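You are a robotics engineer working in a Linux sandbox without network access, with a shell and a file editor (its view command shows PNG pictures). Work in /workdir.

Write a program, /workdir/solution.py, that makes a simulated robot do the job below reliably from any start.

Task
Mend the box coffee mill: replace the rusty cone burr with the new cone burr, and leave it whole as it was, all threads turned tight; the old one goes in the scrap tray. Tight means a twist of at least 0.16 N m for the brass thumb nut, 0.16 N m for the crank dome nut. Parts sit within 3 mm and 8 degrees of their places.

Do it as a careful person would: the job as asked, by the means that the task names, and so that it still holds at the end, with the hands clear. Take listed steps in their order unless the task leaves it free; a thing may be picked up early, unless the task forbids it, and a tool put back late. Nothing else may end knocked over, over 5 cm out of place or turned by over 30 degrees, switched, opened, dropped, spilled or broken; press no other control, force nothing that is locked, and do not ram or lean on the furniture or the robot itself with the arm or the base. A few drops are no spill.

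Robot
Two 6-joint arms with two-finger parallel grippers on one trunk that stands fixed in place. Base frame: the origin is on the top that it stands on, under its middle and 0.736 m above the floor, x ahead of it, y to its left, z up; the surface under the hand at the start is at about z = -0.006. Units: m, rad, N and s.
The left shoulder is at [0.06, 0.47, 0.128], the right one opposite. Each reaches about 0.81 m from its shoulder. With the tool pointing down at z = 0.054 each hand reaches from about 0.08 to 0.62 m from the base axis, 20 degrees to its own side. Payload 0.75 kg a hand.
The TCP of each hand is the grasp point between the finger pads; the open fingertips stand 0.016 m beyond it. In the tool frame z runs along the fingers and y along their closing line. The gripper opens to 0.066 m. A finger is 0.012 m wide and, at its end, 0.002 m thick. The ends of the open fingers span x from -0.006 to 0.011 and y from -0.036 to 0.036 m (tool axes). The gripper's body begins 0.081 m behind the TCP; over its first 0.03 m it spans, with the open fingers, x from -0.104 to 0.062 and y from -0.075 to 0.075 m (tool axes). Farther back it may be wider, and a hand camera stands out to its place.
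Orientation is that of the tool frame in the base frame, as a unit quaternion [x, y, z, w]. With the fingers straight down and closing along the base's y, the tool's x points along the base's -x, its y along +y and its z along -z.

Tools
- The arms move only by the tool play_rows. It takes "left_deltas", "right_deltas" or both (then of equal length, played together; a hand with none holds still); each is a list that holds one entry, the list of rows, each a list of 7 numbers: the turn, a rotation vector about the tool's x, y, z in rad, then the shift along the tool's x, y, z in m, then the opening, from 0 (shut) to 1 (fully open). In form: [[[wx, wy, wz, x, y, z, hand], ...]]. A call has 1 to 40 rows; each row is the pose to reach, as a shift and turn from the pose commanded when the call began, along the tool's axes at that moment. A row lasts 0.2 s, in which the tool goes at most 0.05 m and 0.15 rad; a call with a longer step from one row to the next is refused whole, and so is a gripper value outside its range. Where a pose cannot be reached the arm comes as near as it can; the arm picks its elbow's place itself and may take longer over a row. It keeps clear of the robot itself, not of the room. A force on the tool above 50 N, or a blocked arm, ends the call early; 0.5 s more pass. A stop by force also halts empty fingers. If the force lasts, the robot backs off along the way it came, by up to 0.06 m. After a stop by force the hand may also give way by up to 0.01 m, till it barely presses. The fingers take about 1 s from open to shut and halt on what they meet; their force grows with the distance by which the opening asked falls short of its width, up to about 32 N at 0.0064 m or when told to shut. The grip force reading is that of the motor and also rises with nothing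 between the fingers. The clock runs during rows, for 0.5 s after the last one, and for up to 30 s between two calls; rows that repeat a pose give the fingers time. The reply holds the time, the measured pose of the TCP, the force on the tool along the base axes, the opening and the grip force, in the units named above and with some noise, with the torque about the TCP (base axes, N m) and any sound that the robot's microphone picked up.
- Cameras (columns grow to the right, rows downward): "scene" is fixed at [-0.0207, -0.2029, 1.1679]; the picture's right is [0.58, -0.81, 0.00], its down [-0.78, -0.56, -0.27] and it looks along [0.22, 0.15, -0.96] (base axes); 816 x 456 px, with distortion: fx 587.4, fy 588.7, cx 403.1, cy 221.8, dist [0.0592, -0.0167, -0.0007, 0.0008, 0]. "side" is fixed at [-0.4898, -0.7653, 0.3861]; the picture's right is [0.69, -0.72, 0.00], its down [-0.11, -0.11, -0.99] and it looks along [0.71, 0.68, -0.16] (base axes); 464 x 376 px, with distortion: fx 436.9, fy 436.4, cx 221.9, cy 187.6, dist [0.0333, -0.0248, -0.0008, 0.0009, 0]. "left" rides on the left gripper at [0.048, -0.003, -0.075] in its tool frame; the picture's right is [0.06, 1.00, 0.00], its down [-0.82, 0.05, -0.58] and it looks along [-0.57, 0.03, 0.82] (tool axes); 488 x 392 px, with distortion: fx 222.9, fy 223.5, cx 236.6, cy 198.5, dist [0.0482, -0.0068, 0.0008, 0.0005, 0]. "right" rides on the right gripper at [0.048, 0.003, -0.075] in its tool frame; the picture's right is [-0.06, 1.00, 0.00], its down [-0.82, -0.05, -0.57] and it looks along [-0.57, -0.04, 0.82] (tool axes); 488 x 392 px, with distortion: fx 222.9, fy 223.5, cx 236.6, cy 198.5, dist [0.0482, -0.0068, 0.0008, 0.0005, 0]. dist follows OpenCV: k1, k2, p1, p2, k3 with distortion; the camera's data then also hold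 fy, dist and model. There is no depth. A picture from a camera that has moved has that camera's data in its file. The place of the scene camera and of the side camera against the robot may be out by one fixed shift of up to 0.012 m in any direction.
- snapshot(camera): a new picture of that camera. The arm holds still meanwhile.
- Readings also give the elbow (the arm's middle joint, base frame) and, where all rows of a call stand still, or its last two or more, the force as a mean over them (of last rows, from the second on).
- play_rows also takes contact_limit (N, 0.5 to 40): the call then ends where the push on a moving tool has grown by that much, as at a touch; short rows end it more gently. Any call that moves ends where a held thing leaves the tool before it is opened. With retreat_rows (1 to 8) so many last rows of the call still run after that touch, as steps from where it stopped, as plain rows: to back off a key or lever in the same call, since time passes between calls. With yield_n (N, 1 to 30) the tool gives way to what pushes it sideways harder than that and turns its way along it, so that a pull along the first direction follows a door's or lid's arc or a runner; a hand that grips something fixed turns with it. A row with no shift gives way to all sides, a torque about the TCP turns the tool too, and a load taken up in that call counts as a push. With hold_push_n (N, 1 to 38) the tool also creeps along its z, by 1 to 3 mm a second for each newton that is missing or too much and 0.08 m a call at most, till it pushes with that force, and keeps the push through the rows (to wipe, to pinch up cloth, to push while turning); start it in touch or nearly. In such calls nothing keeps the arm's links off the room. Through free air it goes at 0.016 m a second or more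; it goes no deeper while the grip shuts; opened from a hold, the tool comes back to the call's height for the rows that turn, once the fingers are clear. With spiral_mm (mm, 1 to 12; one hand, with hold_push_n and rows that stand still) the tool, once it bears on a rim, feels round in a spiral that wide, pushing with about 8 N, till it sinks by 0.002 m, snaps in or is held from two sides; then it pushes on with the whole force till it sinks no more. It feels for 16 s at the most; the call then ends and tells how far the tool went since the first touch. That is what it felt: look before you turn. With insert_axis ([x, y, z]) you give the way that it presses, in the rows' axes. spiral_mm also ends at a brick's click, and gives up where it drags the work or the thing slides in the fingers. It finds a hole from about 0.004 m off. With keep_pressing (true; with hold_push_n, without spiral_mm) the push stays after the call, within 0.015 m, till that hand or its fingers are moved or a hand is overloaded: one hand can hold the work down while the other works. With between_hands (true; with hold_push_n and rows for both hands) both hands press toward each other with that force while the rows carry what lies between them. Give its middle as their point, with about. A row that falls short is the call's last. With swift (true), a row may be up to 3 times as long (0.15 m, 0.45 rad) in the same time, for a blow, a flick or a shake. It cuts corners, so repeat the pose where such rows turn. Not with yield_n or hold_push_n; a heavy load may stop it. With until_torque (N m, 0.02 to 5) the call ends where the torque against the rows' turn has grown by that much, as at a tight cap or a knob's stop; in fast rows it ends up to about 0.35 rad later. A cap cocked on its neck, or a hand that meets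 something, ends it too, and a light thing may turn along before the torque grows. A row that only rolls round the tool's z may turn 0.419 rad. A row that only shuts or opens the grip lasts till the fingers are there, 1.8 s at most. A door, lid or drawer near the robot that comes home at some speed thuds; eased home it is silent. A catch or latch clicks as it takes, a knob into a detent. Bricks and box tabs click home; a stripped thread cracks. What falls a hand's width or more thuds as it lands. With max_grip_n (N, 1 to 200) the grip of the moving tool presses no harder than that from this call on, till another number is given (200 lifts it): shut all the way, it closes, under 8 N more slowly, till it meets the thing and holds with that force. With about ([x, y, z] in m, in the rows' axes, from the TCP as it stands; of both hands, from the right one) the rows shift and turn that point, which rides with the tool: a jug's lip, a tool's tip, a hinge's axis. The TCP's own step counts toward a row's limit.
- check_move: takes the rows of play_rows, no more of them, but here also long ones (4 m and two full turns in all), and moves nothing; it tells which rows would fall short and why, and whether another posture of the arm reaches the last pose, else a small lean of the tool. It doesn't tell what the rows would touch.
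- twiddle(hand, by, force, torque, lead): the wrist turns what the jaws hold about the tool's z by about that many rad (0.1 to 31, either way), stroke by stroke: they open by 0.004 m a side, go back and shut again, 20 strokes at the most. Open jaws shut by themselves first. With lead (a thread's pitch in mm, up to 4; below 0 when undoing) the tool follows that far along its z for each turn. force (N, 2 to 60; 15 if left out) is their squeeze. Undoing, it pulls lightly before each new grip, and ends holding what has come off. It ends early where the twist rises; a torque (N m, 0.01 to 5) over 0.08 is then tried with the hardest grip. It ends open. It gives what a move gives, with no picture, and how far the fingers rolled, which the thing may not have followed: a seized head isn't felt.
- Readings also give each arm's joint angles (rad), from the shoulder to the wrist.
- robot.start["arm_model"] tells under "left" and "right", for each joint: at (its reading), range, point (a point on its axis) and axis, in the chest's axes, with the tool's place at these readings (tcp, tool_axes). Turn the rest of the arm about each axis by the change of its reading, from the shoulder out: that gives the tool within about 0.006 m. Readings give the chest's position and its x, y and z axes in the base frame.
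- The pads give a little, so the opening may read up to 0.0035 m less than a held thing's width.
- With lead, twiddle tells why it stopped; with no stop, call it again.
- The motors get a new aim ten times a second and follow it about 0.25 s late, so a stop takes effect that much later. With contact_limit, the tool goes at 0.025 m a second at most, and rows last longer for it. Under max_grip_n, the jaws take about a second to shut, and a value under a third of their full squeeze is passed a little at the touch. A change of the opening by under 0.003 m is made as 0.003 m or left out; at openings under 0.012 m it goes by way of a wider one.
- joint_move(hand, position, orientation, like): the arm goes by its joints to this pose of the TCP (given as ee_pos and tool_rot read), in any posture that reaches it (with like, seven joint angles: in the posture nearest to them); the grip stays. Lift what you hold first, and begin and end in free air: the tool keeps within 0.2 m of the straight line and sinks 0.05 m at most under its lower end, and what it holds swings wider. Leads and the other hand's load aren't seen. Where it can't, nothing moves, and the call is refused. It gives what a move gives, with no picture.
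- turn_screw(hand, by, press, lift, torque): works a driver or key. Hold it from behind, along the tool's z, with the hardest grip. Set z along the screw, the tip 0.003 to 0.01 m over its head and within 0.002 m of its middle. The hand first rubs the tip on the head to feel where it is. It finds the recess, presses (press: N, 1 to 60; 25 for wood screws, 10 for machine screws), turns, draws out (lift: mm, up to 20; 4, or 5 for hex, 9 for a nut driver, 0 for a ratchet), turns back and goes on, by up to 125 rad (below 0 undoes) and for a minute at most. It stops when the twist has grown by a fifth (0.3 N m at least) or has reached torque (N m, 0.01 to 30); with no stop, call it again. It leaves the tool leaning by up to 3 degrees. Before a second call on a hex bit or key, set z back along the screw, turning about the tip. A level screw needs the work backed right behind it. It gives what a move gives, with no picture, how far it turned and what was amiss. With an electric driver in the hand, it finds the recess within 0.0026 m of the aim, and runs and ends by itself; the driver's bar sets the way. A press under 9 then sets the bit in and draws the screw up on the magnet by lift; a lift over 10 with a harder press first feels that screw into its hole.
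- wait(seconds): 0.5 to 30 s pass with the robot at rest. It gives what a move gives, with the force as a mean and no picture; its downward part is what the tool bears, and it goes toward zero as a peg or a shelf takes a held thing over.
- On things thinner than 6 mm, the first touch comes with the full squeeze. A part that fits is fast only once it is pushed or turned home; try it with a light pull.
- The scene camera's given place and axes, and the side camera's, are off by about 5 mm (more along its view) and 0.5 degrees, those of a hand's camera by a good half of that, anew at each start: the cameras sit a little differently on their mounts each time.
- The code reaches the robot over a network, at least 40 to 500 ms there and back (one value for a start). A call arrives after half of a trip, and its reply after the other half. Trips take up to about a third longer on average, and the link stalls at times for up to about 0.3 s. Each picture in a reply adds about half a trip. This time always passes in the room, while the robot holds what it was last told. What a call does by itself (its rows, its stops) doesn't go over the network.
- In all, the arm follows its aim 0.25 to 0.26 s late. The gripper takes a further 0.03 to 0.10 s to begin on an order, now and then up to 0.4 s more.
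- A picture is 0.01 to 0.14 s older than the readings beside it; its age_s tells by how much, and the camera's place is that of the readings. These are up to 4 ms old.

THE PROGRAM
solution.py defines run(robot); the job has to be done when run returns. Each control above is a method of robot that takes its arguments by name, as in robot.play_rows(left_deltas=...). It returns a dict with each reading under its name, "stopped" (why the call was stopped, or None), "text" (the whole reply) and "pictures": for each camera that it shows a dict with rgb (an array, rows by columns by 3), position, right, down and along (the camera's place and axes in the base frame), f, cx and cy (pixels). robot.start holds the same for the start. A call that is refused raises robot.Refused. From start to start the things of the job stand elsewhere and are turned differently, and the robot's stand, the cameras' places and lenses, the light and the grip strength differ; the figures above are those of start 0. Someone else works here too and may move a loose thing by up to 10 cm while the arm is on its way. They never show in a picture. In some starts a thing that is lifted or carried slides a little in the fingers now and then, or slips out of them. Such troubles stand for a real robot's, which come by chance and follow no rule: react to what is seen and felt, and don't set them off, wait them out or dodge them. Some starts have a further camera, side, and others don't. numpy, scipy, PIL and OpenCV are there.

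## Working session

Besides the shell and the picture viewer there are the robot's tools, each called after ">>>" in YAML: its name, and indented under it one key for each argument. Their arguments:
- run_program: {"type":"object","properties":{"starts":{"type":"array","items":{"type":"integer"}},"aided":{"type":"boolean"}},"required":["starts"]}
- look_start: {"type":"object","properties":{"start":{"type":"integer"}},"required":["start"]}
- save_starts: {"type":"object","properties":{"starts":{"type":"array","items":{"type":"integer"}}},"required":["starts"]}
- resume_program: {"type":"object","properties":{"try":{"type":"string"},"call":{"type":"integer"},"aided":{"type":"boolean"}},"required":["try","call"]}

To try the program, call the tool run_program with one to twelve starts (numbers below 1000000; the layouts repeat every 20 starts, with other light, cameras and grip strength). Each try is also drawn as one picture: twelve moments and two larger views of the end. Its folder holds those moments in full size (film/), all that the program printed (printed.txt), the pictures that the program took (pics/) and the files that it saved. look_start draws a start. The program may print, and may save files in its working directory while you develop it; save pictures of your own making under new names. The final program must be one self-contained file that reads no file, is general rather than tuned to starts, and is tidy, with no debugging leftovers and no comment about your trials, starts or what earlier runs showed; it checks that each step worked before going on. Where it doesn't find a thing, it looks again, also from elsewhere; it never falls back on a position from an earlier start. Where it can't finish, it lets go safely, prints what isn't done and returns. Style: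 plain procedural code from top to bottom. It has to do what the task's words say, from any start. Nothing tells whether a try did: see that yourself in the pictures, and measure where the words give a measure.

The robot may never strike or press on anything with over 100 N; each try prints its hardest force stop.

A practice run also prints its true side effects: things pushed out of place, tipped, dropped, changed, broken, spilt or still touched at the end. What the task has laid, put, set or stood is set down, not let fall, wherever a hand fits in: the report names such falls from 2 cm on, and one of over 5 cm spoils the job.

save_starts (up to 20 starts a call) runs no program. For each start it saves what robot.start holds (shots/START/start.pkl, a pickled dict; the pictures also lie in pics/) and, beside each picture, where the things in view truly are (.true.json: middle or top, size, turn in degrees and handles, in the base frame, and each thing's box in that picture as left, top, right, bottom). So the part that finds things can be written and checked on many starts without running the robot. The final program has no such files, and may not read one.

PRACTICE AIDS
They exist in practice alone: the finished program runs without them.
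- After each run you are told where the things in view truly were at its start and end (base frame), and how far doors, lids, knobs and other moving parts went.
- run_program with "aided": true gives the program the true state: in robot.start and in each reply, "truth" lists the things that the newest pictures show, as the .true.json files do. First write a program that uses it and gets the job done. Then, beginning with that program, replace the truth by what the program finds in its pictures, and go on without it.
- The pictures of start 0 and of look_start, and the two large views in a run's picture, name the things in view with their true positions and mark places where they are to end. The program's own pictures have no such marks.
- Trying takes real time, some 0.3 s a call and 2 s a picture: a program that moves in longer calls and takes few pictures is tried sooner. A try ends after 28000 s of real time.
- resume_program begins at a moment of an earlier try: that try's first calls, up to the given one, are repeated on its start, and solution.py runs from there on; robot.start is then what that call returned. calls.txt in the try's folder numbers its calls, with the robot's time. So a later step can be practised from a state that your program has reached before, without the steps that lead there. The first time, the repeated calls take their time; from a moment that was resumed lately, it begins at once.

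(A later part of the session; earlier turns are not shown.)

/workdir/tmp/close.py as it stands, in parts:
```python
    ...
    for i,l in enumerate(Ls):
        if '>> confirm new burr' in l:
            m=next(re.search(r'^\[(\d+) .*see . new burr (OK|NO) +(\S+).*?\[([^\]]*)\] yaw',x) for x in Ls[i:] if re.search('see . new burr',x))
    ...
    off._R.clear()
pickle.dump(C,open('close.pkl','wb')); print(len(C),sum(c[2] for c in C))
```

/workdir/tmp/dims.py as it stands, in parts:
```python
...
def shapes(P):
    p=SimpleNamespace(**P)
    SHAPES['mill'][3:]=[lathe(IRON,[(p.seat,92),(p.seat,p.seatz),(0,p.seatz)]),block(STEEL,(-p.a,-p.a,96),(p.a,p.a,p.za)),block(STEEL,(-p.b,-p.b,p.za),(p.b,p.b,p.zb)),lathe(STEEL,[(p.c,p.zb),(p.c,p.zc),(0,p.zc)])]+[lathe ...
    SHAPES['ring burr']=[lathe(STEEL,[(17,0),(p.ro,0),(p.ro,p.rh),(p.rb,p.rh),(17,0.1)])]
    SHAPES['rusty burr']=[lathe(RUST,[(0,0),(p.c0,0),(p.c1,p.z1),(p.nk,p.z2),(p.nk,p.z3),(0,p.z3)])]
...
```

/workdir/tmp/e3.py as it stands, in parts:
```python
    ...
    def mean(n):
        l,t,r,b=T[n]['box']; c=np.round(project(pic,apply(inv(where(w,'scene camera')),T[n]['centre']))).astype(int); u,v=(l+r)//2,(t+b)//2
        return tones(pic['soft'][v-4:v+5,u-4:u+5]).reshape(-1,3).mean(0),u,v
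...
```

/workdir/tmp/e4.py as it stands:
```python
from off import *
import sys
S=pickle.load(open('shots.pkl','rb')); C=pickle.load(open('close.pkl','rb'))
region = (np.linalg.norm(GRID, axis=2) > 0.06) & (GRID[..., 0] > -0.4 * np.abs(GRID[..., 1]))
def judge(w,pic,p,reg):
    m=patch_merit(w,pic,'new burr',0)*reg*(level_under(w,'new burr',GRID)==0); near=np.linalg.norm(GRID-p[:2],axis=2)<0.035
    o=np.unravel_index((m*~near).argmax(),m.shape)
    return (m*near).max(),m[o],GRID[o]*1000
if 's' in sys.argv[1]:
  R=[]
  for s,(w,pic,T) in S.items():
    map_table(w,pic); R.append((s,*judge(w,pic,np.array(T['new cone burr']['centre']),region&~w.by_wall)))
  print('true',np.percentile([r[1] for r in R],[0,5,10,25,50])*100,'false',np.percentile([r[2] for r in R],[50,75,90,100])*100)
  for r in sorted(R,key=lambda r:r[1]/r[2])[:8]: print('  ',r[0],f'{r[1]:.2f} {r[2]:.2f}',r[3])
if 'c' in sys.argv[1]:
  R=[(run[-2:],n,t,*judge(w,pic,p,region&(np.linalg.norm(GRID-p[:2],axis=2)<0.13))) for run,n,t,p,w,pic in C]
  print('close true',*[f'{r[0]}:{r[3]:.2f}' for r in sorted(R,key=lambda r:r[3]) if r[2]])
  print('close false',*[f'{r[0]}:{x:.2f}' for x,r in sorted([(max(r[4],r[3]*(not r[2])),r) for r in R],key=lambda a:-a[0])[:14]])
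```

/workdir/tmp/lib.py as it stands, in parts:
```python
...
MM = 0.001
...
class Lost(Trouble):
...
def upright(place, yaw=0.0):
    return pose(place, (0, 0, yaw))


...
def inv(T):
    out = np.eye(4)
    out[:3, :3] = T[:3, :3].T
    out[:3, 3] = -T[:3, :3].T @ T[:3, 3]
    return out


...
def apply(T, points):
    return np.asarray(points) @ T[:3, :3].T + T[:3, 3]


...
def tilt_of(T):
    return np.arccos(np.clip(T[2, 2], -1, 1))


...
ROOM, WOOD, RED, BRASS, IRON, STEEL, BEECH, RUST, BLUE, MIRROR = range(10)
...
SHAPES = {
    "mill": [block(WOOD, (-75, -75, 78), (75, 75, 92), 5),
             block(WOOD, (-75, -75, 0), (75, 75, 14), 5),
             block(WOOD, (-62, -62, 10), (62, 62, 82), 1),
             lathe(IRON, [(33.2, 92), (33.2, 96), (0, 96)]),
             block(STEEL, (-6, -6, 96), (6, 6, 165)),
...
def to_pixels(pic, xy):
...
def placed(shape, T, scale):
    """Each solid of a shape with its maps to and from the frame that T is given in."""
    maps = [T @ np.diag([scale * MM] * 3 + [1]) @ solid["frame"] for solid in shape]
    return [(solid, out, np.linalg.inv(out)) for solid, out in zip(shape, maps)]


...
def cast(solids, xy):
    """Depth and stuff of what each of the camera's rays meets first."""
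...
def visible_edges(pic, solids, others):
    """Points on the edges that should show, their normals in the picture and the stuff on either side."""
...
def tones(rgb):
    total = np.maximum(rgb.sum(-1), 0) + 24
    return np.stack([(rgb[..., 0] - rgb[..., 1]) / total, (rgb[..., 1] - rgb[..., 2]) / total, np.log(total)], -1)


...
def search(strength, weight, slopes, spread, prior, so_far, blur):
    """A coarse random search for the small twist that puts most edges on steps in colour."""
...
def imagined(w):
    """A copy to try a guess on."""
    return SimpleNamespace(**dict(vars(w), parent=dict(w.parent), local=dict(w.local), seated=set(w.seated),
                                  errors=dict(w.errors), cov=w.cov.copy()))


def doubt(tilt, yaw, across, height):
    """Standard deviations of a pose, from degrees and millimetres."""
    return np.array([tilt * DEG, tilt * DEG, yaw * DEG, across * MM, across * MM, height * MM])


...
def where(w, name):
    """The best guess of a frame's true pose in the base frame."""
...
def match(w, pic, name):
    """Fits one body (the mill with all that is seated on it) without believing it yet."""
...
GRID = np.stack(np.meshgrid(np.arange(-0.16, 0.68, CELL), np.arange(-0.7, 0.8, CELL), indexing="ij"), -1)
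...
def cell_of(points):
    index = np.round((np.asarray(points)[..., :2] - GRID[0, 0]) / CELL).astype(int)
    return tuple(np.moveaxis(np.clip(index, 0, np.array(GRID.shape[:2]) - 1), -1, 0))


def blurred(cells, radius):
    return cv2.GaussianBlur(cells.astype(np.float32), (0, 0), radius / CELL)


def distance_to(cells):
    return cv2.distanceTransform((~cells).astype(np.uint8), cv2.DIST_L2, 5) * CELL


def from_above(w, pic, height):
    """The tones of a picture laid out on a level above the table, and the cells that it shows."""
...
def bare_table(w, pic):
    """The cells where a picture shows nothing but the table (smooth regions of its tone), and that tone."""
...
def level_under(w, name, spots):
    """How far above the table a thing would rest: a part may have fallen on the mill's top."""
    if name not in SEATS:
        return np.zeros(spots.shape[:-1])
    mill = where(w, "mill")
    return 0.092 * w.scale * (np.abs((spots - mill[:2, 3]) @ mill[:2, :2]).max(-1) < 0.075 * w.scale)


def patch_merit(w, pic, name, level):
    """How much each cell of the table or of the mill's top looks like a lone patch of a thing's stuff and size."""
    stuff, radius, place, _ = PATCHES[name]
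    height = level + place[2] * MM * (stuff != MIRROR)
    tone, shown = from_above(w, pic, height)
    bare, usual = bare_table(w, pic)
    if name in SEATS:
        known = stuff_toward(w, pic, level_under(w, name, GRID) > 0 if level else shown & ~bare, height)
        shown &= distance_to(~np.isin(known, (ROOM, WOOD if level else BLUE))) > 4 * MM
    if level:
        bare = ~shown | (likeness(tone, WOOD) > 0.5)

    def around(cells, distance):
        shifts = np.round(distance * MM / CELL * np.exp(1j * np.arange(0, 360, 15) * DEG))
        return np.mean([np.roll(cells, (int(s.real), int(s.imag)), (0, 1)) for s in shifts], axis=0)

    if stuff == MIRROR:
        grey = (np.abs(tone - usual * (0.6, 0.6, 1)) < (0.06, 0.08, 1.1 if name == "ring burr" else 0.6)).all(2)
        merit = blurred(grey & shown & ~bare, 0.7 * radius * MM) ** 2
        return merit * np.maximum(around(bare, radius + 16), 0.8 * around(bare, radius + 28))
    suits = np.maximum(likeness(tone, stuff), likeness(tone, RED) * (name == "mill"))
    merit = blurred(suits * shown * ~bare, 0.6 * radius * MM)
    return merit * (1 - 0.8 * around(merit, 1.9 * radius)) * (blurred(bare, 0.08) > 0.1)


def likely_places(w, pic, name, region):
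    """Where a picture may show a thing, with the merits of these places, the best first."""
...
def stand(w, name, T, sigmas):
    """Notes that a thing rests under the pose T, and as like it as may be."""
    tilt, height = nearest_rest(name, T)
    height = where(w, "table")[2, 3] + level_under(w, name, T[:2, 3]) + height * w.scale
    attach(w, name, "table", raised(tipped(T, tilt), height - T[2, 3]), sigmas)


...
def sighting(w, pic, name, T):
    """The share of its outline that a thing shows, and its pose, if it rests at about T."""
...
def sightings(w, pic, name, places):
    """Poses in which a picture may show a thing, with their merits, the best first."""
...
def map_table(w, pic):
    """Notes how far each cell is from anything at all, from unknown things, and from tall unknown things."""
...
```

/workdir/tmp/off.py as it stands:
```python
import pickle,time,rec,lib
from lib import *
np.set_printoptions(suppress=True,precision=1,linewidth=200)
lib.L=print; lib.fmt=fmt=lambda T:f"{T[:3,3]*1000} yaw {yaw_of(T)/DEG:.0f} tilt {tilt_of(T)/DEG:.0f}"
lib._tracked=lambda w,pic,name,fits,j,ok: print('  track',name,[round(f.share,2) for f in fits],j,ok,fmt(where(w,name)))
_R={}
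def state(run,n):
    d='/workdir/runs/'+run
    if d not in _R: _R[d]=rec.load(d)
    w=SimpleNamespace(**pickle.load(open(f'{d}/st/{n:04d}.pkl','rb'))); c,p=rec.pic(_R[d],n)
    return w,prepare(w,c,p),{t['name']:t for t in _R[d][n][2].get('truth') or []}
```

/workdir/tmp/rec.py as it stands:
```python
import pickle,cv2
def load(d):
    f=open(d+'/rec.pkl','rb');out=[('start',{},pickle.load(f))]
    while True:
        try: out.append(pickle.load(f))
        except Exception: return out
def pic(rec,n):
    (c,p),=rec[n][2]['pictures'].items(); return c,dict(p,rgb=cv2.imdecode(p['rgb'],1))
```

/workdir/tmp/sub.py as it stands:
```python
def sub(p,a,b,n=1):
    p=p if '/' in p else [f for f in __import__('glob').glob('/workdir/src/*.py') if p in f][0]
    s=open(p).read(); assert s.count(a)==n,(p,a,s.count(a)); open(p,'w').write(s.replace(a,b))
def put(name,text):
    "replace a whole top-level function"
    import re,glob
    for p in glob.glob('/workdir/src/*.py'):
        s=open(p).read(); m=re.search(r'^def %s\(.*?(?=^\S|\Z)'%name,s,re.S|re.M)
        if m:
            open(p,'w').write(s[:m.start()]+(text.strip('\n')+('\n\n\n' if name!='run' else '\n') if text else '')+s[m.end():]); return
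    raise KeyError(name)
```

View /workdir/tmp/m.jpg

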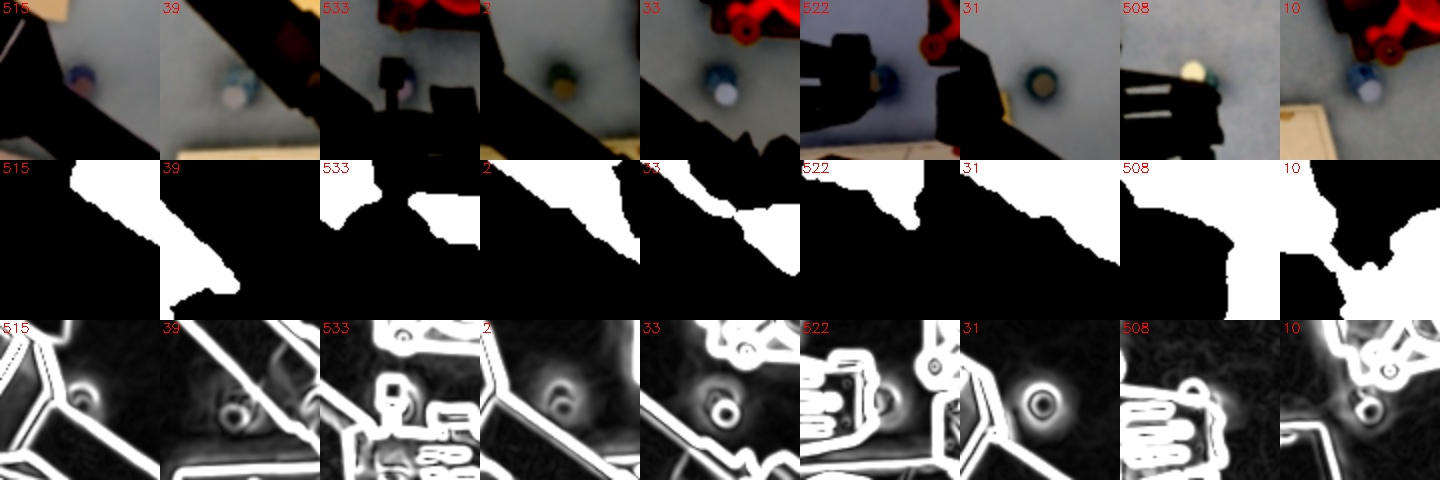

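```bash
cd /workdir/tmp; export OMP_NUM_THREADS=1; python3 - <<'E'
from off import *
import glob,re
S=pickle.load(open('shots.pkl','rb')); K={}
for s,(w,pic,T) in S.items():
    if distance_to(~from_above(w,pic,0)[1])[cell_of(T['new cone burr']['centre'])]>0.035: K[s]=S[s]
w,pic,t=state('046_start90',30) if False else (None,)*3
import rec
R=rec.load('/workdir/runs/046_start90'); n=max(k for k in range(1,31) if R[k][0]=='snapshot' and R[k][1]['camera']=='scene')
w,pic,t=state('046_start90',n); K[90]=(w,pic,{'new cone burr':{'centre':[.298,-.03,0]}})
R=rec.load('/workdir/runs/046_start83'); n=int(re.search(r'\[(\d+) \S+ sighting new',open('../runs/046_start83/log.txt').read())[1])
w,pic,t=state('046_start83',n); K[83]=(w,pic,{'new cone burr':{'centre':[.165,-.258,0]}})
pickle.dump(K,open('shots.pkl','wb')); print(len(K))
E
python3 e4.py s; cat > ed.py <<'E'
from sub import *
sub('60_','''        grey = (np.abs(tone - usual * (0.6, 0.6, 1)) < (0.06, 0.08, 1.1 if name == "ring burr" else 0.6)).all(2)
        merit = blurred(grey & shown & ~bare, 0.7 * radius * MM) ** 2
        return merit * np.maximum(around(bare, radius + 16), 0.8 * around(bare, radius + 28))
''','''        tinge = tone - usual * (0.6, 0.6, 1)
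        grey = (np.abs(tinge) < (0.06, 0.08, 1.1 if name == "ring burr" else 0.6)).all(2)
        creamy = blurred(tinge @ (1, 1, 0.15), 5 * MM) > 0.055
        merit = blurred(grey & ~creamy & shown & ~bare, 0.7 * radius * MM) ** 2
        lone = np.where(bare, 1, 0.6 * ~shown)
        return merit * np.maximum(around(lone, radius + 16), 0.8 * around(lone, radius + 28))
''')
E
python3 ed.py; cat ../src/*.py > lib.py; python3 e4.py s > o1.txt & python3 e4.py c; wait; cat o1.txt
```

```text
69
true [42.6 47.6 50.4 76.3 82.8] false [48.9 49.3 50.  56.6]
   90 0.43 0.49 [ 248. -296.]
   83 0.44 0.49 [ 110. -190.]
   23 0.43 0.47 [ 306. -344.]
   523 0.48 0.48 [ 104. -188.]
   530 0.50 0.49 [ 246. -302.]
   503 0.48 0.48 [ 176. -208.]
   510 0.50 0.49 [ 254. -294.]
   3 0.47 0.45 [ 302. -350.]
close true 90:0.45 82:0.46 83:0.47 66:0.61 90:0.67 86:0.68 72:0.68 91:0.78 87:0.87 84:0.87 77:0.87 75:0.88 74:0.89 82:0.90 73:0.90 78:0.90 85:0.90 66:0.91 69:0.91 89:0.92 80:0.92 81:0.93 88:0.93
close false 84:0.56 73:0.54 85:0.53 90:0.51 86:0.49 90:0.48 90:0.44 66:0.44 87:0.43 66:0.40 90:0.39 90:0.38 75:0.37 82:0.36
true [28.6 45.1 59.7 73.6 81.9] false [46.  48.5 50.2 61.6]
   83 0.29 0.40 [-160.  534.]
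   23 0.34 0.44 [-52. 272.]
   523 0.45 0.50 [276.  76.]
   503 0.44 0.44 [-52. 214.]
   3 0.45 0.43 [-44. 292.]
   12 0.55 0.47 [368. -18.]
   16 0.67 0.57 [ 48. 148.]
   90 0.56 0.42 [-148. -374.]
```

```bash
cd /workdir/tmp; export OMP_NUM_THREADS=1; cat src_046/*.py > lib_old.py; cat > e6.py <<'E'
from off import *
import sys,lib_old
C=pickle.load(open('close.pkl','rb')); k=int(sys.argv[1]); out=[]; name='new burr'
region = (np.linalg.norm(GRID, axis=2) > 0.06) & (GRID[..., 0] > -0.4 * np.abs(GRID[..., 1]))
for i,(run,n,true,p,w,pic) in list(enumerate(C))[k::2]:
    reg=region&(np.linalg.norm(GRID-p[:2],axis=2)<0.2); places=[]
    for f in (lib,lib_old):
        for r in (reg,reg&(np.linalg.norm(GRID-p[:2],axis=2)>0.04*true)):
            for m,s in f.likely_places(w,pic,name,r):
                if all(np.linalg.norm(s-o)>.012 for _,o in places): places.append((m,s))
    M=patch_merit(w,pic,name,0)
    for m,s in places:
        T=sightings(w,pic,name,[(m,s)])[0][1]; sh,T=sighting(w,pic,name,T)
        out.append((i,true and np.linalg.norm(T[:2,3]-p[:2])<.012,sh,T,M[cell_of(s)],np.linalg.norm(T[:2,3]-p[:2])))
    pic.pop('marks',None)
pickle.dump(out,open(f'cand{k}.pkl','wb'))
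E
python3 e6.py 0 & python3 e6.py 1; wait; cat > e7.py <<'E'
from off import *
C=pickle.load(open('close.pkl','rb')); X=pickle.load(open('cand0.pkl','rb'))+pickle.load(open('cand1.pkl','rb')); name='new burr'; tiles=[]
for i,true,sh,T,m,d in sorted(X,key=lambda x:(-int(x[1]),-x[2])):
    if not true and (sh<.3 or C[i][2] and d<.04): continue
    run,n,_,p,w,pic=C[i]; cam=inv(where(w,pic['camera'])); mid=apply(cam@T,(0,0,.014)); st=np.linspace(-.035,.035,120)
    xy=(mid[:2]+np.stack(np.meshgrid(st,st),-1))/mid[2]; im=cv2.remap(pic['rgb'][...,::-1].copy(),to_pixels(pic,xy).astype(np.float32),None,cv2.INTER_CUBIC)
    tiles.append(cv2.putText(im,f"{'T' if true else 'F'}{run[-2:]} {sh:.2f} {m:.2f}{'L' if tilt_of(T)>1 else ''}",(2,12),0,.42,(0,0,160)))
print(len(X),len(tiles)); tiles=(tiles+[tiles[0]*0]*72)[:72]; cv2.imwrite('m.jpg',np.vstack([np.hstack(tiles[i:i+12]) for i in range(0,72,12)]))
E
python3 e7.py
```

```text
224 160
```

View /workdir/tmp/m.jpg

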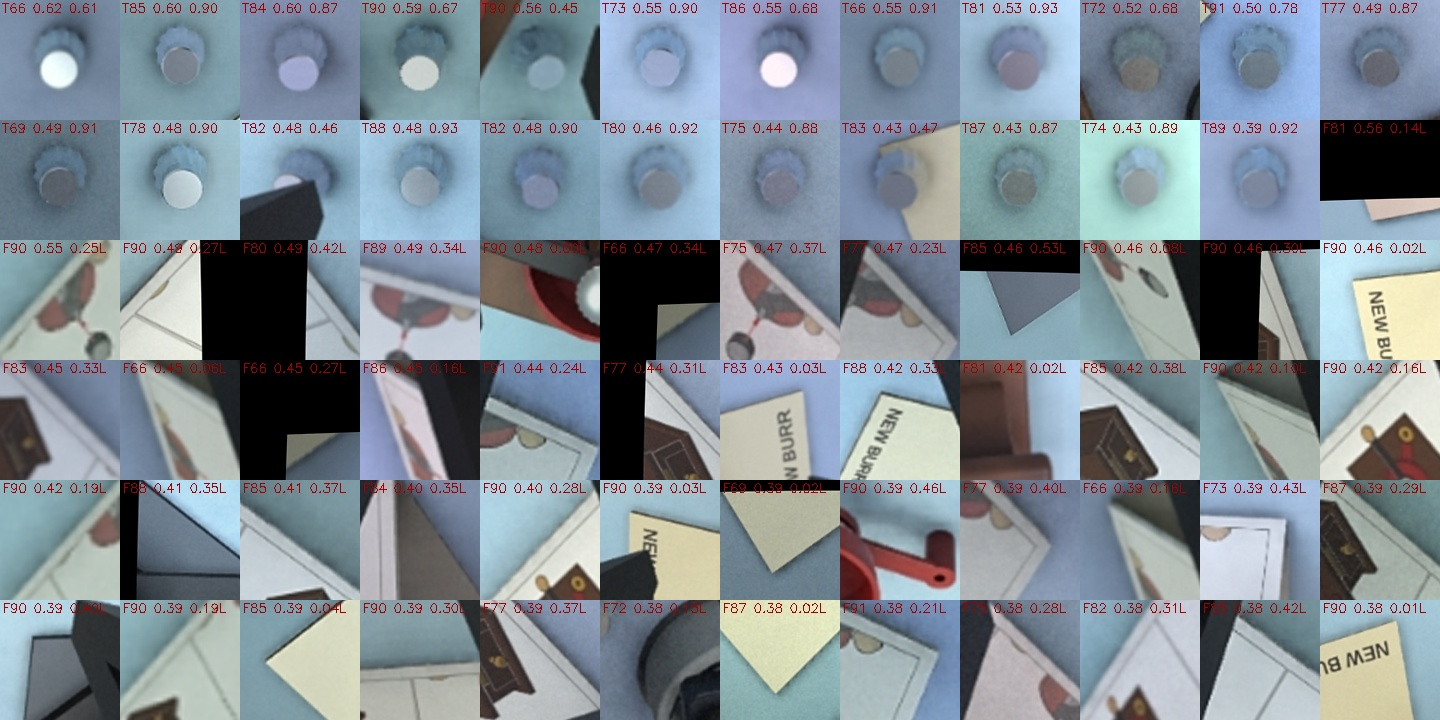

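```bash
cd /workdir/tmp; export OMP_NUM_THREADS=1; python3 - <<'E'
import pickle,collections
from off import *
X=pickle.load(open('tumbled.pkl','rb'))
print(collections.Counter((x[2],x[3],x[4]) for x in X))
E
cat > e8.py <<'E'
from off import *
C=pickle.load(open('close.pkl','rb')); X=pickle.load(open('cand0.pkl','rb'))+pickle.load(open('cand1.pkl','rb')); name='new burr'; R=[]
for i,true,sh,T,m,d in X:
    if not true and (C[i][2] and d<.04): continue
    run,n,_,p,w,pic=C[i]; s=apply(T,(0,0,.014))
    up=max(sighting(w,pic,name,upright(s+(a,b,0)))[0] for a,b in ((0,0),(.008,0),(-.008,0),(0,.008),(0,-.008)))
    R.append((true,sh,up,m))
R=np.array(R); np.set_printoptions(precision=2)
print('true up',np.sort(R[R[:,0]==1,2])); print('false up',np.sort(R[R[:,0]==0,2])[-25:])
print('true m*s',np.sort((R[:,1]*R[:,3])[R[:,0]==1])); print('false m*s',np.sort((R[:,1]*R[:,3])[R[:,0]==0])[-15:])
E
python3 e8.py
```

```text
Counter({('ring burr', '0.06', 0): 6, ('ring burr', '0.04', 0): 4, ('near thumb nut', '0.14', 180): 3, ('far thumb nut', '0.14', 90): 3, ('dome nut', '0.14', 0): 3, ('ring burr', '0.14', 180): 3, ('new burr', '0.14', 100): 3, ('crank', '0.14', 0): 3, ('far thumb nut', '0.06', 0): 3, ('far thumb nut', '0.06', 180): 3, ('near thumb nut', '0.06', 90): 3, ('dome nut', '0.06', 0): 3, ('dome nut', '0.06', 180): 3, ('new burr', '0.06', 0): 3, ('new burr', '0.06', 180): 3, ('crank', '0.06', 90): 3, ('near thumb nut', '0.08', 180): 2, ('far thumb nut', '0.08', 90): 2, ('dome nut', '0.08', 0): 2, ('ring burr', '0.08', 180): 2, ('new burr', '0.08', 100): 2, ('crank', '0.08', 0): 2, ('far thumb nut', '0.04', 0): 2, ('far thumb nut', '0.04', 180): 2, ('near thumb nut', '0.04', 90): 2, ('dome nut', '0.04', 0): 2, ('dome nut', '0.04', 180): 2, ('new burr', '0.04', 0): 2, ('new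 burr', '0.04', 180): 2, ('crank', '0.04', 90): 2})
true up [0.39 0.42 0.44 0.44 0.44 0.46 0.48 0.48 0.49 0.5  0.5  0.5  0.52 0.52 0.54 0.55 0.55 0.56 0.57 0.6  0.6  0.61 0.62]
false up [0.35 0.35 0.36 0.36 0.36 0.37 0.37 0.37 0.37 0.38 0.38 0.38 0.38 0.39 0.39 0.4  0.4  0.42 0.43 0.43 0.44 0.48 0.54 0.54 0.55]
true m*s [0.2  0.22 0.26 0.35 0.36 0.37 0.37 0.38 0.38 0.39 0.39 0.4  0.42 0.43 0.43 0.44 0.44 0.45 0.5  0.5  0.5  0.52 0.55]
false m*s [0.16 0.16 0.16 0.16 0.16 0.16 0.16 0.16 0.17 0.17 0.17 0.17 0.18 0.21 0.25]
```

```bash
cd /workdir/tmp; export OMP_NUM_THREADS=1; ls -d ../runs/*start3 ../runs/*start43 ../runs/*start23 ../runs/*start10 2>/dev/null; cat > close2.py <<'E'
from off import *
import glob,re,off,os
C=pickle.load(open('close.pkl','rb'))[:32]
for d in sorted(glob.glob('../runs/02[6-9]_*')+glob.glob('../runs/03[0-3]_*')):
    run=d.split('/')[-1]
    if not os.path.exists(d+'/rec.pkl'): continue
    txt=open(d+'/log.txt').read().split('plan')[0]
    m=re.search(r'^\[(\d+) .*see [lr] new burr (OK) +(\S+).*?\[([^\]]*)\] yaw',txt,re.M)
    if not m or '>> survey' not in txt: continue
    if any(c[0].split('_')[1]==run.split('_')[1] for c in C): continue
    try: w,pic,t=state(run,int(m[1]))
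    except Exception as e: print(run,e); continue
    w.parent.pop('new burr',None); w.shapes=dict(SHAPES,tray=w.shapes['tray'] if hasattr(w,'shapes') else SHAPES['tray'])
    C.append((run,int(m[1]),True,np.array([float(x) for x in m[4].split()])*MM,w,pic)); off._R.clear(); print(run,m[3],end='; ')
for run,n,part,d,lab,w,pic,p in pickle.load(open('tumbled.pkl','rb')):
    if part=='new burr' and d=='0.14': w.parent.pop('new burr',None); C.append((run+'_L',n,True,np.r_[p,0],w,dict(pic,faint=4)))
pickle.dump(C,open('close.pkl','wb')); print(len(C))
E
python3 close2.py; python3 e4.py c
```

```text
../runs/028_start3
../runs/031_start10
../runs/033_start43
027_start0 0.57; 027_start1 0.47; 027_start2 0.49; 027_start7 0.38; 028_start3 0.56; 028_start5 0.50; 031_start10 0.65; 031_start16 0.56; 031_start19 0.57; 031_start4 0.47; 031_start8 0.53; 031_start9 0.58; 033_start40 0.49; 033_start41 0.43; 033_start42 0.64; 033_start43 0.52; 033_start45 0.52; 033_start46 0.41; 033_start47 0.52; 033_start51 0.52; 55
close true t7:0.38 43:0.42 t3:0.44 90:0.45 82:0.46 83:0.47 10:0.58 66:0.61 _L:0.63 90:0.67 _L:0.67 86:0.68 72:0.68 _L:0.74 91:0.78 t4:0.79 51:0.81 19:0.82 45:0.86 47:0.86 87:0.87 84:0.87 t2:0.87 77:0.87 75:0.88 42:0.89 74:0.89 82:0.90 16:0.90 73:0.90 46:0.90 t5:0.90 41:0.90 78:0.90 85:0.90 66:0.91 69:0.91 t8:0.91 40:0.91 t1:0.91 89:0.92 t0:0.92 80:0.92 t9:0.92 81:0.93 88:0.93
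close false 84:0.56 t5:0.54 73:0.54 t4:0.53 85:0.53 90:0.51 t8:0.49 86:0.49 10:0.48 90:0.48 t7:0.47 46:0.47 43:0.45 90:0.44
```

```bash
cd /workdir/tmp; export OMP_NUM_THREADS=1; python3 e6.py 0 & python3 e6.py 1; wait; cat > e9.py <<'E'
from off import *
C=pickle.load(open('close.pkl','rb')); X=pickle.load(open('cand0.pkl','rb'))+pickle.load(open('cand1.pkl','rb')); name='new burr'; R=[]; N=[]
U={}
for i,true,sh,T,m,d in X:
    run,n,tt,p,w,pic=C[i]
    if run.endswith('_L'): true=np.linalg.norm(apply(T,(0,0,.0155))[:2]-p[:2])<.012
    if not true and (tt and d<.045): continue
    if i not in U: U[i]=bare_table(w,pic)[1]
    cam=inv(where(w,pic['camera'])); solids=placed(w.shapes[name],cam@T,w.scale)
    mid=apply(cam@T,(0,0,.014)); st=np.linspace(-1.5,1.5,60)*.015
    xy=(mid[:2]+np.stack(np.meshgrid(st,st),-1))/mid[2]; uv=to_pixels(pic,xy).astype(np.float32)
    tone=tones(cv2.remap(pic['soft'],uv,None,cv2.INTER_LINEAR)); free=cv2.remap(pic['hidden'],uv,None,cv2.INTER_NEAREST,borderValue=1)==0
    ins=(cast(solids,xy.reshape(-1,2))[1]!=ROOM).reshape(60,60)
    dt=(tone-U[i])[ins&free]
    like=(np.abs(dt[:,:2]).max(1)<0.03).sum()/ins.sum()
    e=visible_edges(pic,solids,[]); xy0=e['points'][:,:2]/e['points'][:,2:]; nn=e['normals']; tg=nn[:,::-1]*(-1,1)
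    def at(o): return cv2.remap(pic['soft'],to_pixels(pic,xy0+o/pic['f'])[None].astype(np.float32),None,cv2.INTER_CUBIC)[0]
    if len(xy0):
        gn=np.linalg.norm(at(nn)-at(-nn),axis=1); gt=np.linalg.norm(at(tg)-at(-tg),axis=1)
        al=(e['weight']*(gn-gt)/(gn+gt+4)).sum()/e['weight'].sum()
    else: al=0
    R.append((true,sh,m,like,al,(ins&free).sum()/ins.sum())); N.append(run[-2:])
R=np.array(R); np.set_printoptions(precision=2); t=R[:,0]==1; pickle.dump((R,N),open('feat.pkl','wb'))
for k,v in dict(share=R[:,1],merit=R[:,2],like=R[:,3],al=R[:,4],vis=R[:,5],ms=R[:,1]*R[:,2],msv=R[:,1]*R[:,2]*R[:,5],mal=R[:,4]*R[:,2]).items(): print(k,np.sort(v[t])[:8],np.sort(v[~t&(R[:,1]>.33)])[::-1][:12])
for j in np.argsort(R[:,1]*R[:,2]+9*~t)[:7]: print(N[j],R[j])
print(t.sum(),(~t).sum())
E
python3 e9.py
```

```text
share [0.37 0.39 0.42 0.43 0.43 0.43 0.43 0.44] [0.62 0.59 0.56 0.55 0.55 0.54 0.49 0.49 0.49 0.49 0.48 0.47]
merit [0.38 0.42 0.44 0.45 0.46 0.47 0.58 0.61] [0.55 0.54 0.53 0.51 0.49 0.46 0.45 0.44 0.44 0.43 0.43 0.43]
like [0.1  0.11 0.26 0.26 0.29 0.3  0.3  0.4 ] [1.   1.   1.   1.   0.98 0.96 0.92 0.91 0.9  0.89 0.86 0.82]
al [0.2  0.25 0.27 0.3  0.3  0.32 0.32 0.33] [0.47 0.45 0.37 0.37 0.34 0.33 0.33 0.33 0.32 0.32 0.32 0.31]
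vis [0.53 1.   1.   1.   1.   1.   1.   1.  ] [1. 1. 1. 1. 1. 1. 1. 1. 1. 1. 1. 1.]
ms [0.19 0.2  0.22 0.22 0.25 0.26 0.26 0.33] [0.27 0.25 0.25 0.22 0.21 0.2  0.2  0.18 0.18 0.17 0.17 0.17]
msv [0.12 0.19 0.2  0.22 0.25 0.26 0.26 0.33] [0.25 0.23 0.23 0.18 0.18 0.17 0.17 0.17 0.17 0.17 0.17 0.16]
mal [0.12 0.13 0.16 0.16 0.17 0.17 0.19 0.19] [0.21 0.18 0.17 0.16 0.12 0.12 0.12 0.12 0.12 0.11 0.11 0.1 ]
t7 [1.   0.5  0.38 0.68 0.3  1.  ]
83 [1.   0.43 0.47 0.62 0.41 1.  ]
43 [1.   0.52 0.42 0.76 0.41 1.  ]
82 [1.   0.48 0.46 0.29 0.42 0.53]
t3 [1.   0.56 0.44 0.11 0.35 1.  ]
90 [1.   0.56 0.45 0.82 0.35 1.  ]
_L [1.   0.42 0.63 1.   0.2  1.  ]
46 329
```

```bash
cd /workdir/tmp; export OMP_NUM_THREADS=1; cat > e10.py <<'E'
from off import *
C=pickle.load(open('close.pkl','rb')); X=pickle.load(open('cand0.pkl','rb'))+pickle.load(open('cand1.pkl','rb')); name='new burr'; R=[]
J=[j for j,c in enumerate(C) if c[0]=='046_start90' and not c[2]]
for i,true,sh,T,m,d in X:
    if i not in J or sh<.33: continue
    for j in J:
        if j==i: continue
        w,pic=C[j][4:]; g=imagined(w); stand(g,name,T,doubt(0,2,1.2,1)); s=match(g,pic,name).share
        R.append((np.linalg.norm((where(w,pic['camera'])-where(C[i][4],C[i][5]['camera']))[:3,3]),sh,s))
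R=np.array(R); np.set_printoptions(precision=2)
for lo,hi in ((0,.03),(.03,.06),(.06,.1),(.1,1)):
    k=(R[:,0]>=lo)&(R[:,0]<hi); print(lo,k.sum(),k.sum() and (np.percentile(R[k,2],[50,75,90,100]),np.mean(R[k,2]>.3),np.mean(R[k,2]>.35)))
E
python3 e10.py; grep -h "see . new burr" ../runs/04[56]_*/log.txt | grep -v rel | awk '{s=$8; if(s~/JUMP/)s=$9; print s}' | sort -n | tr '\n' ' ' | cut -c1-700
```

```text
0 12 (array([0.3 , 0.33, 0.41, 0.43]), np.float64(0.5), np.float64(0.25))
0.03 26 (array([0.31, 0.36, 0.39, 0.45]), np.float64(0.6538461538461539), np.float64(0.34615384615384615))
0.06 37 (array([0.25, 0.32, 0.37, 0.44]), np.float64(0.3783783783783784), np.float64(0.21621621621621623))
0.1 189 (array([0.18, 0.25, 0.32, 0.47]), np.float64(0.13227513227513227), np.float64(0.031746031746031744))
0.04 0.16 0.24 0.27 0.29 0.29 0.30 0.32 0.33 0.34 0.35 0.35 0.36 0.36 0.36 0.37 0.38 0.38 0.38 0.38 0.40 0.40 0.40 0.40 0.40 0.41 0.41 0.41 0.42 0.42 0.42 0.43 0.43 0.43 0.43 0.43 0.44 0.44 0.44 0.44 0.44 0.45 0.45 0.45 0.45 0.46 0.46 0.46 0.46 0.46 0.47 0.47 0.47 0.48 0.48 0.48 0.48 0.48 0.49 0.49 0.49 0.49 0.49 0.49 0.49 0.50 0.50 0.50 0.50 0.50 0.50 0.50 0.51 0.51 0.51 0.51 0.51 0.51 0.51 0.51 0.51 0.51 0.51 0.51 0.51 0.51 0.51 0.51 0.51 0.52 0.52 0.52 0.52 0.52 0.52 0.52 0.52 0.52 0.52 0.52 0.53 0.53 0.53 0.53 0.53 0.53 0.53 0.53 0.53 0.53 0.54 0.54 0.54 0.54 0.54 0.55 0.55 0.55 0.55 0.55 0.55 0.56 0.56 0.56 0.56 0.57 0.57 0.57 0.58 0.58 0.59 0.59 0.59 0.59 0.60 0.60 0.60 0.60 0.61 0.61 
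```

```bash
cd /workdir/tmp; export OMP_NUM_THREADS=1; cat > e11.py <<'E'
from off import *
import glob,off,sys,lib_old,re
region = (np.linalg.norm(GRID, axis=2) > 0.06) & (GRID[..., 0] > -0.4 * np.abs(GRID[..., 1]))
for d in sorted(glob.glob('../runs/04[56]_*'))[int(sys.argv[1])::2]:
    run=d.split('/')[-1]; n=int(re.search(r'\[(\d+) \S+ plan rusty',open(d+'/log.txt').read())[1]); w0,pic,_=state(run,n); off._R.clear(); out=[]
    for name in ('dome nut','ring burr'):
        w=imagined(w0); p=where(w,name)[:2,3]; del w.parent[name]; map_table(w,pic); near=np.linalg.norm(GRID-p,axis=2)<.03
        for f in (lib_old,lib):
            m=f.patch_merit(w,pic,name,0)*region*~w.by_wall*(level_under(w,name,GRID)==0); out.append(f'{(m*near).max():.2f}/{(m*~near).max():.2f}')
    print(run[-2:],*out)
E
python3 e11.py 0 > o1.txt & python3 e11.py 1; wait; cat o1.txt
```

```text
69 0.86/0.51 0.86/0.48 0.58/0.53 0.58/0.53
73 0.95/0.50 0.95/0.48 0.69/0.75 0.69/0.75
75 0.94/0.50 0.94/0.45 0.68/0.53 0.68/0.53
78 0.96/0.49 0.96/0.46 0.63/0.62 0.63/0.67
81 0.95/0.48 0.95/0.44 0.70/0.76 0.70/0.76
83 0.94/0.51 0.94/0.40 0.58/0.47 0.58/0.45
85 0.85/0.51 0.85/0.48 0.70/0.50 0.70/0.43
87 0.89/0.50 0.89/0.59 0.69/0.77 0.69/0.77
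89 0.93/0.51 0.93/0.51 0.54/0.50 0.54/0.42
91 0.92/0.50 0.92/0.48 0.68/0.49 0.68/0.45
66 0.89/0.49 0.89/0.35 0.67/0.45 0.67/0.37
72 0.92/0.49 0.92/0.45 0.61/0.47 0.61/0.45
74 0.95/0.54 0.95/0.54 0.58/0.76 0.58/0.76
77 0.93/0.52 0.93/0.51 0.56/0.64 0.56/0.64
80 0.95/0.50 0.95/0.46 0.66/0.72 0.66/0.72
82 0.89/0.49 0.89/0.46 0.68/0.65 0.68/0.65
84 0.94/0.50 0.94/0.48 0.54/0.68 0.54/0.68
86 0.94/0.51 0.94/0.54 0.63/0.50 0.63/0.36
88 0.91/0.51 0.91/0.48 0.45/0.50 0.47/0.37
90 0.93/0.51 0.93/0.63 0.68/0.48 0.68/0.39
```

```bash
cd /workdir; awk -F'[ []' '$2>=702 && $2<=721' runs/046_start87/log.txt | grep -E "see . |spiral" | sed "s/  */ /g; s/{'spiral.*\]} p/SPIRAL p/; s/!{.*touch'//" | cut -c1-150; python3 - <<'E'
import cv2,glob,numpy as np
def im(r,n):
    a=cv2.imread(glob.glob(f'/workdir/runs/046_start{r}/ov/{n:04d}_*')[0])[60:700,170:810]
    return cv2.putText(cv2.resize(a,(480,480)),f'{r}:{n}',(5,20),0,.7,(0,0,255),2)
A=[im(89,n) for n in (718,720,731,742,748,754)]+[im(87,n) for n in (705,721)]
cv2.imwrite('/workdir/tmp/m.jpg',np.vstack([np.hstack(A[:4]),np.hstack(A[4:])]))
E
```

```text
[703 1298s] see r mill OK 0.73 chi 0.4 [250.1 5.4 -4. ] yaw -16.1 lean [0. 0.] s 0.958 
[703 1298s] see r crank OK 0.48 chi 0.3 rel 0.2d [-0.4 0. 26.5] tilt 0.6 
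[704 1317s] . play_rows r 2 [0. 0. 0. 0. 0. 0.] SPIRAL p [251.1 -2.2 171.2] F [1.6, 8.1, 15.1] Tz 0.03 w 0.0201 q6 -1.672 : [0.0018, -0.0032, -0.0001]
[705 1317s] see r mill OK 0.72 chi 2.6 [248.3 4. -4. ] yaw -15.3 lean [0. 0.] s 0.958 
[705 1317s] see r crank OK 0.40 chi 1.0 rel -0.3d [ 4.8 -2.1 0.3] tilt 1.9 
[708 1320s] see r mill OK 0.70 chi 1.1 [248.3 4.9 -3.9] yaw -15.3 lean [0. 0.] s 0.958 
[708 1320s] see r crank OK 0.46 chi 0.4 rel -0.3d [ 0.4 -1.7 30.2] tilt 0.2 
[710 1321s] see r mill OK 0.72 chi 1.0 [247.7 5.4 -3.9] yaw -15.2 lean [0. 0.] s 0.958 
[710 1321s] see r crank OK 0.47 chi 1.2 rel -0.1d [ 0.3 -0.6 29.5] tilt 0.6 
[712 1322s] see r mill OK 0.72 chi 0.4 [247.6 5.5 -3.9] yaw -15.2 lean [0. 0.] s 0.958 
[712 1322s] see r crank OK 0.48 chi 0.7 rel -0.1d [ 0.5 -0.7 29.4] tilt 0.9 
[714 1323s] see r mill OK 0.70 chi 0.5 [247.8 5.3 -3.9] yaw -15.2 lean [0. 0.] s 0.958 
[714 1323s] see r crank OK 0.46 chi 1.1 rel 0.2d [-1.5 0.1 29.2] tilt 1.3 
[716 1324s] see r mill OK 0.71 chi 0.4 [247.6 5.2 -3.9] yaw -15.2 lean [0. 0.] s 0.958 
[716 1324s] see r crank OK 0.47 chi 0.8 rel -0.1d [ 1. 1. 29.] tilt 1.2 
[718 1325s] see r mill OK 0.69 chi 0.5 [247.6 5.1 -3.9] yaw -15.2 lean [0. 0.] s 0.958 
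[718 1325s] see r crank OK 0.47 chi 0.3 rel 0.1d [ 0.4 1.1 29. ] tilt 1.4 
[720 1345s] . play_rows r 2 [0. 0. 0. 0. 0. 0.] SPIRAL p [240. 10.3 167.3] F [2.9, 6.7, 6.4] Tz 0.01 w 0.0201 q6 -1.66 !{'stopped': 'stopped in row 2 
[721 1345s] see r mill OK 0.63 chi 0.9 [248.4 4.9 -3.9] yaw -15.3 lean [0. 0.] s 0.958 
[721 1345s] see r crank NO 0.05 chi 1.1 rel 0.1d [-7.7 9.2 -3.7] tilt 3.5 
```

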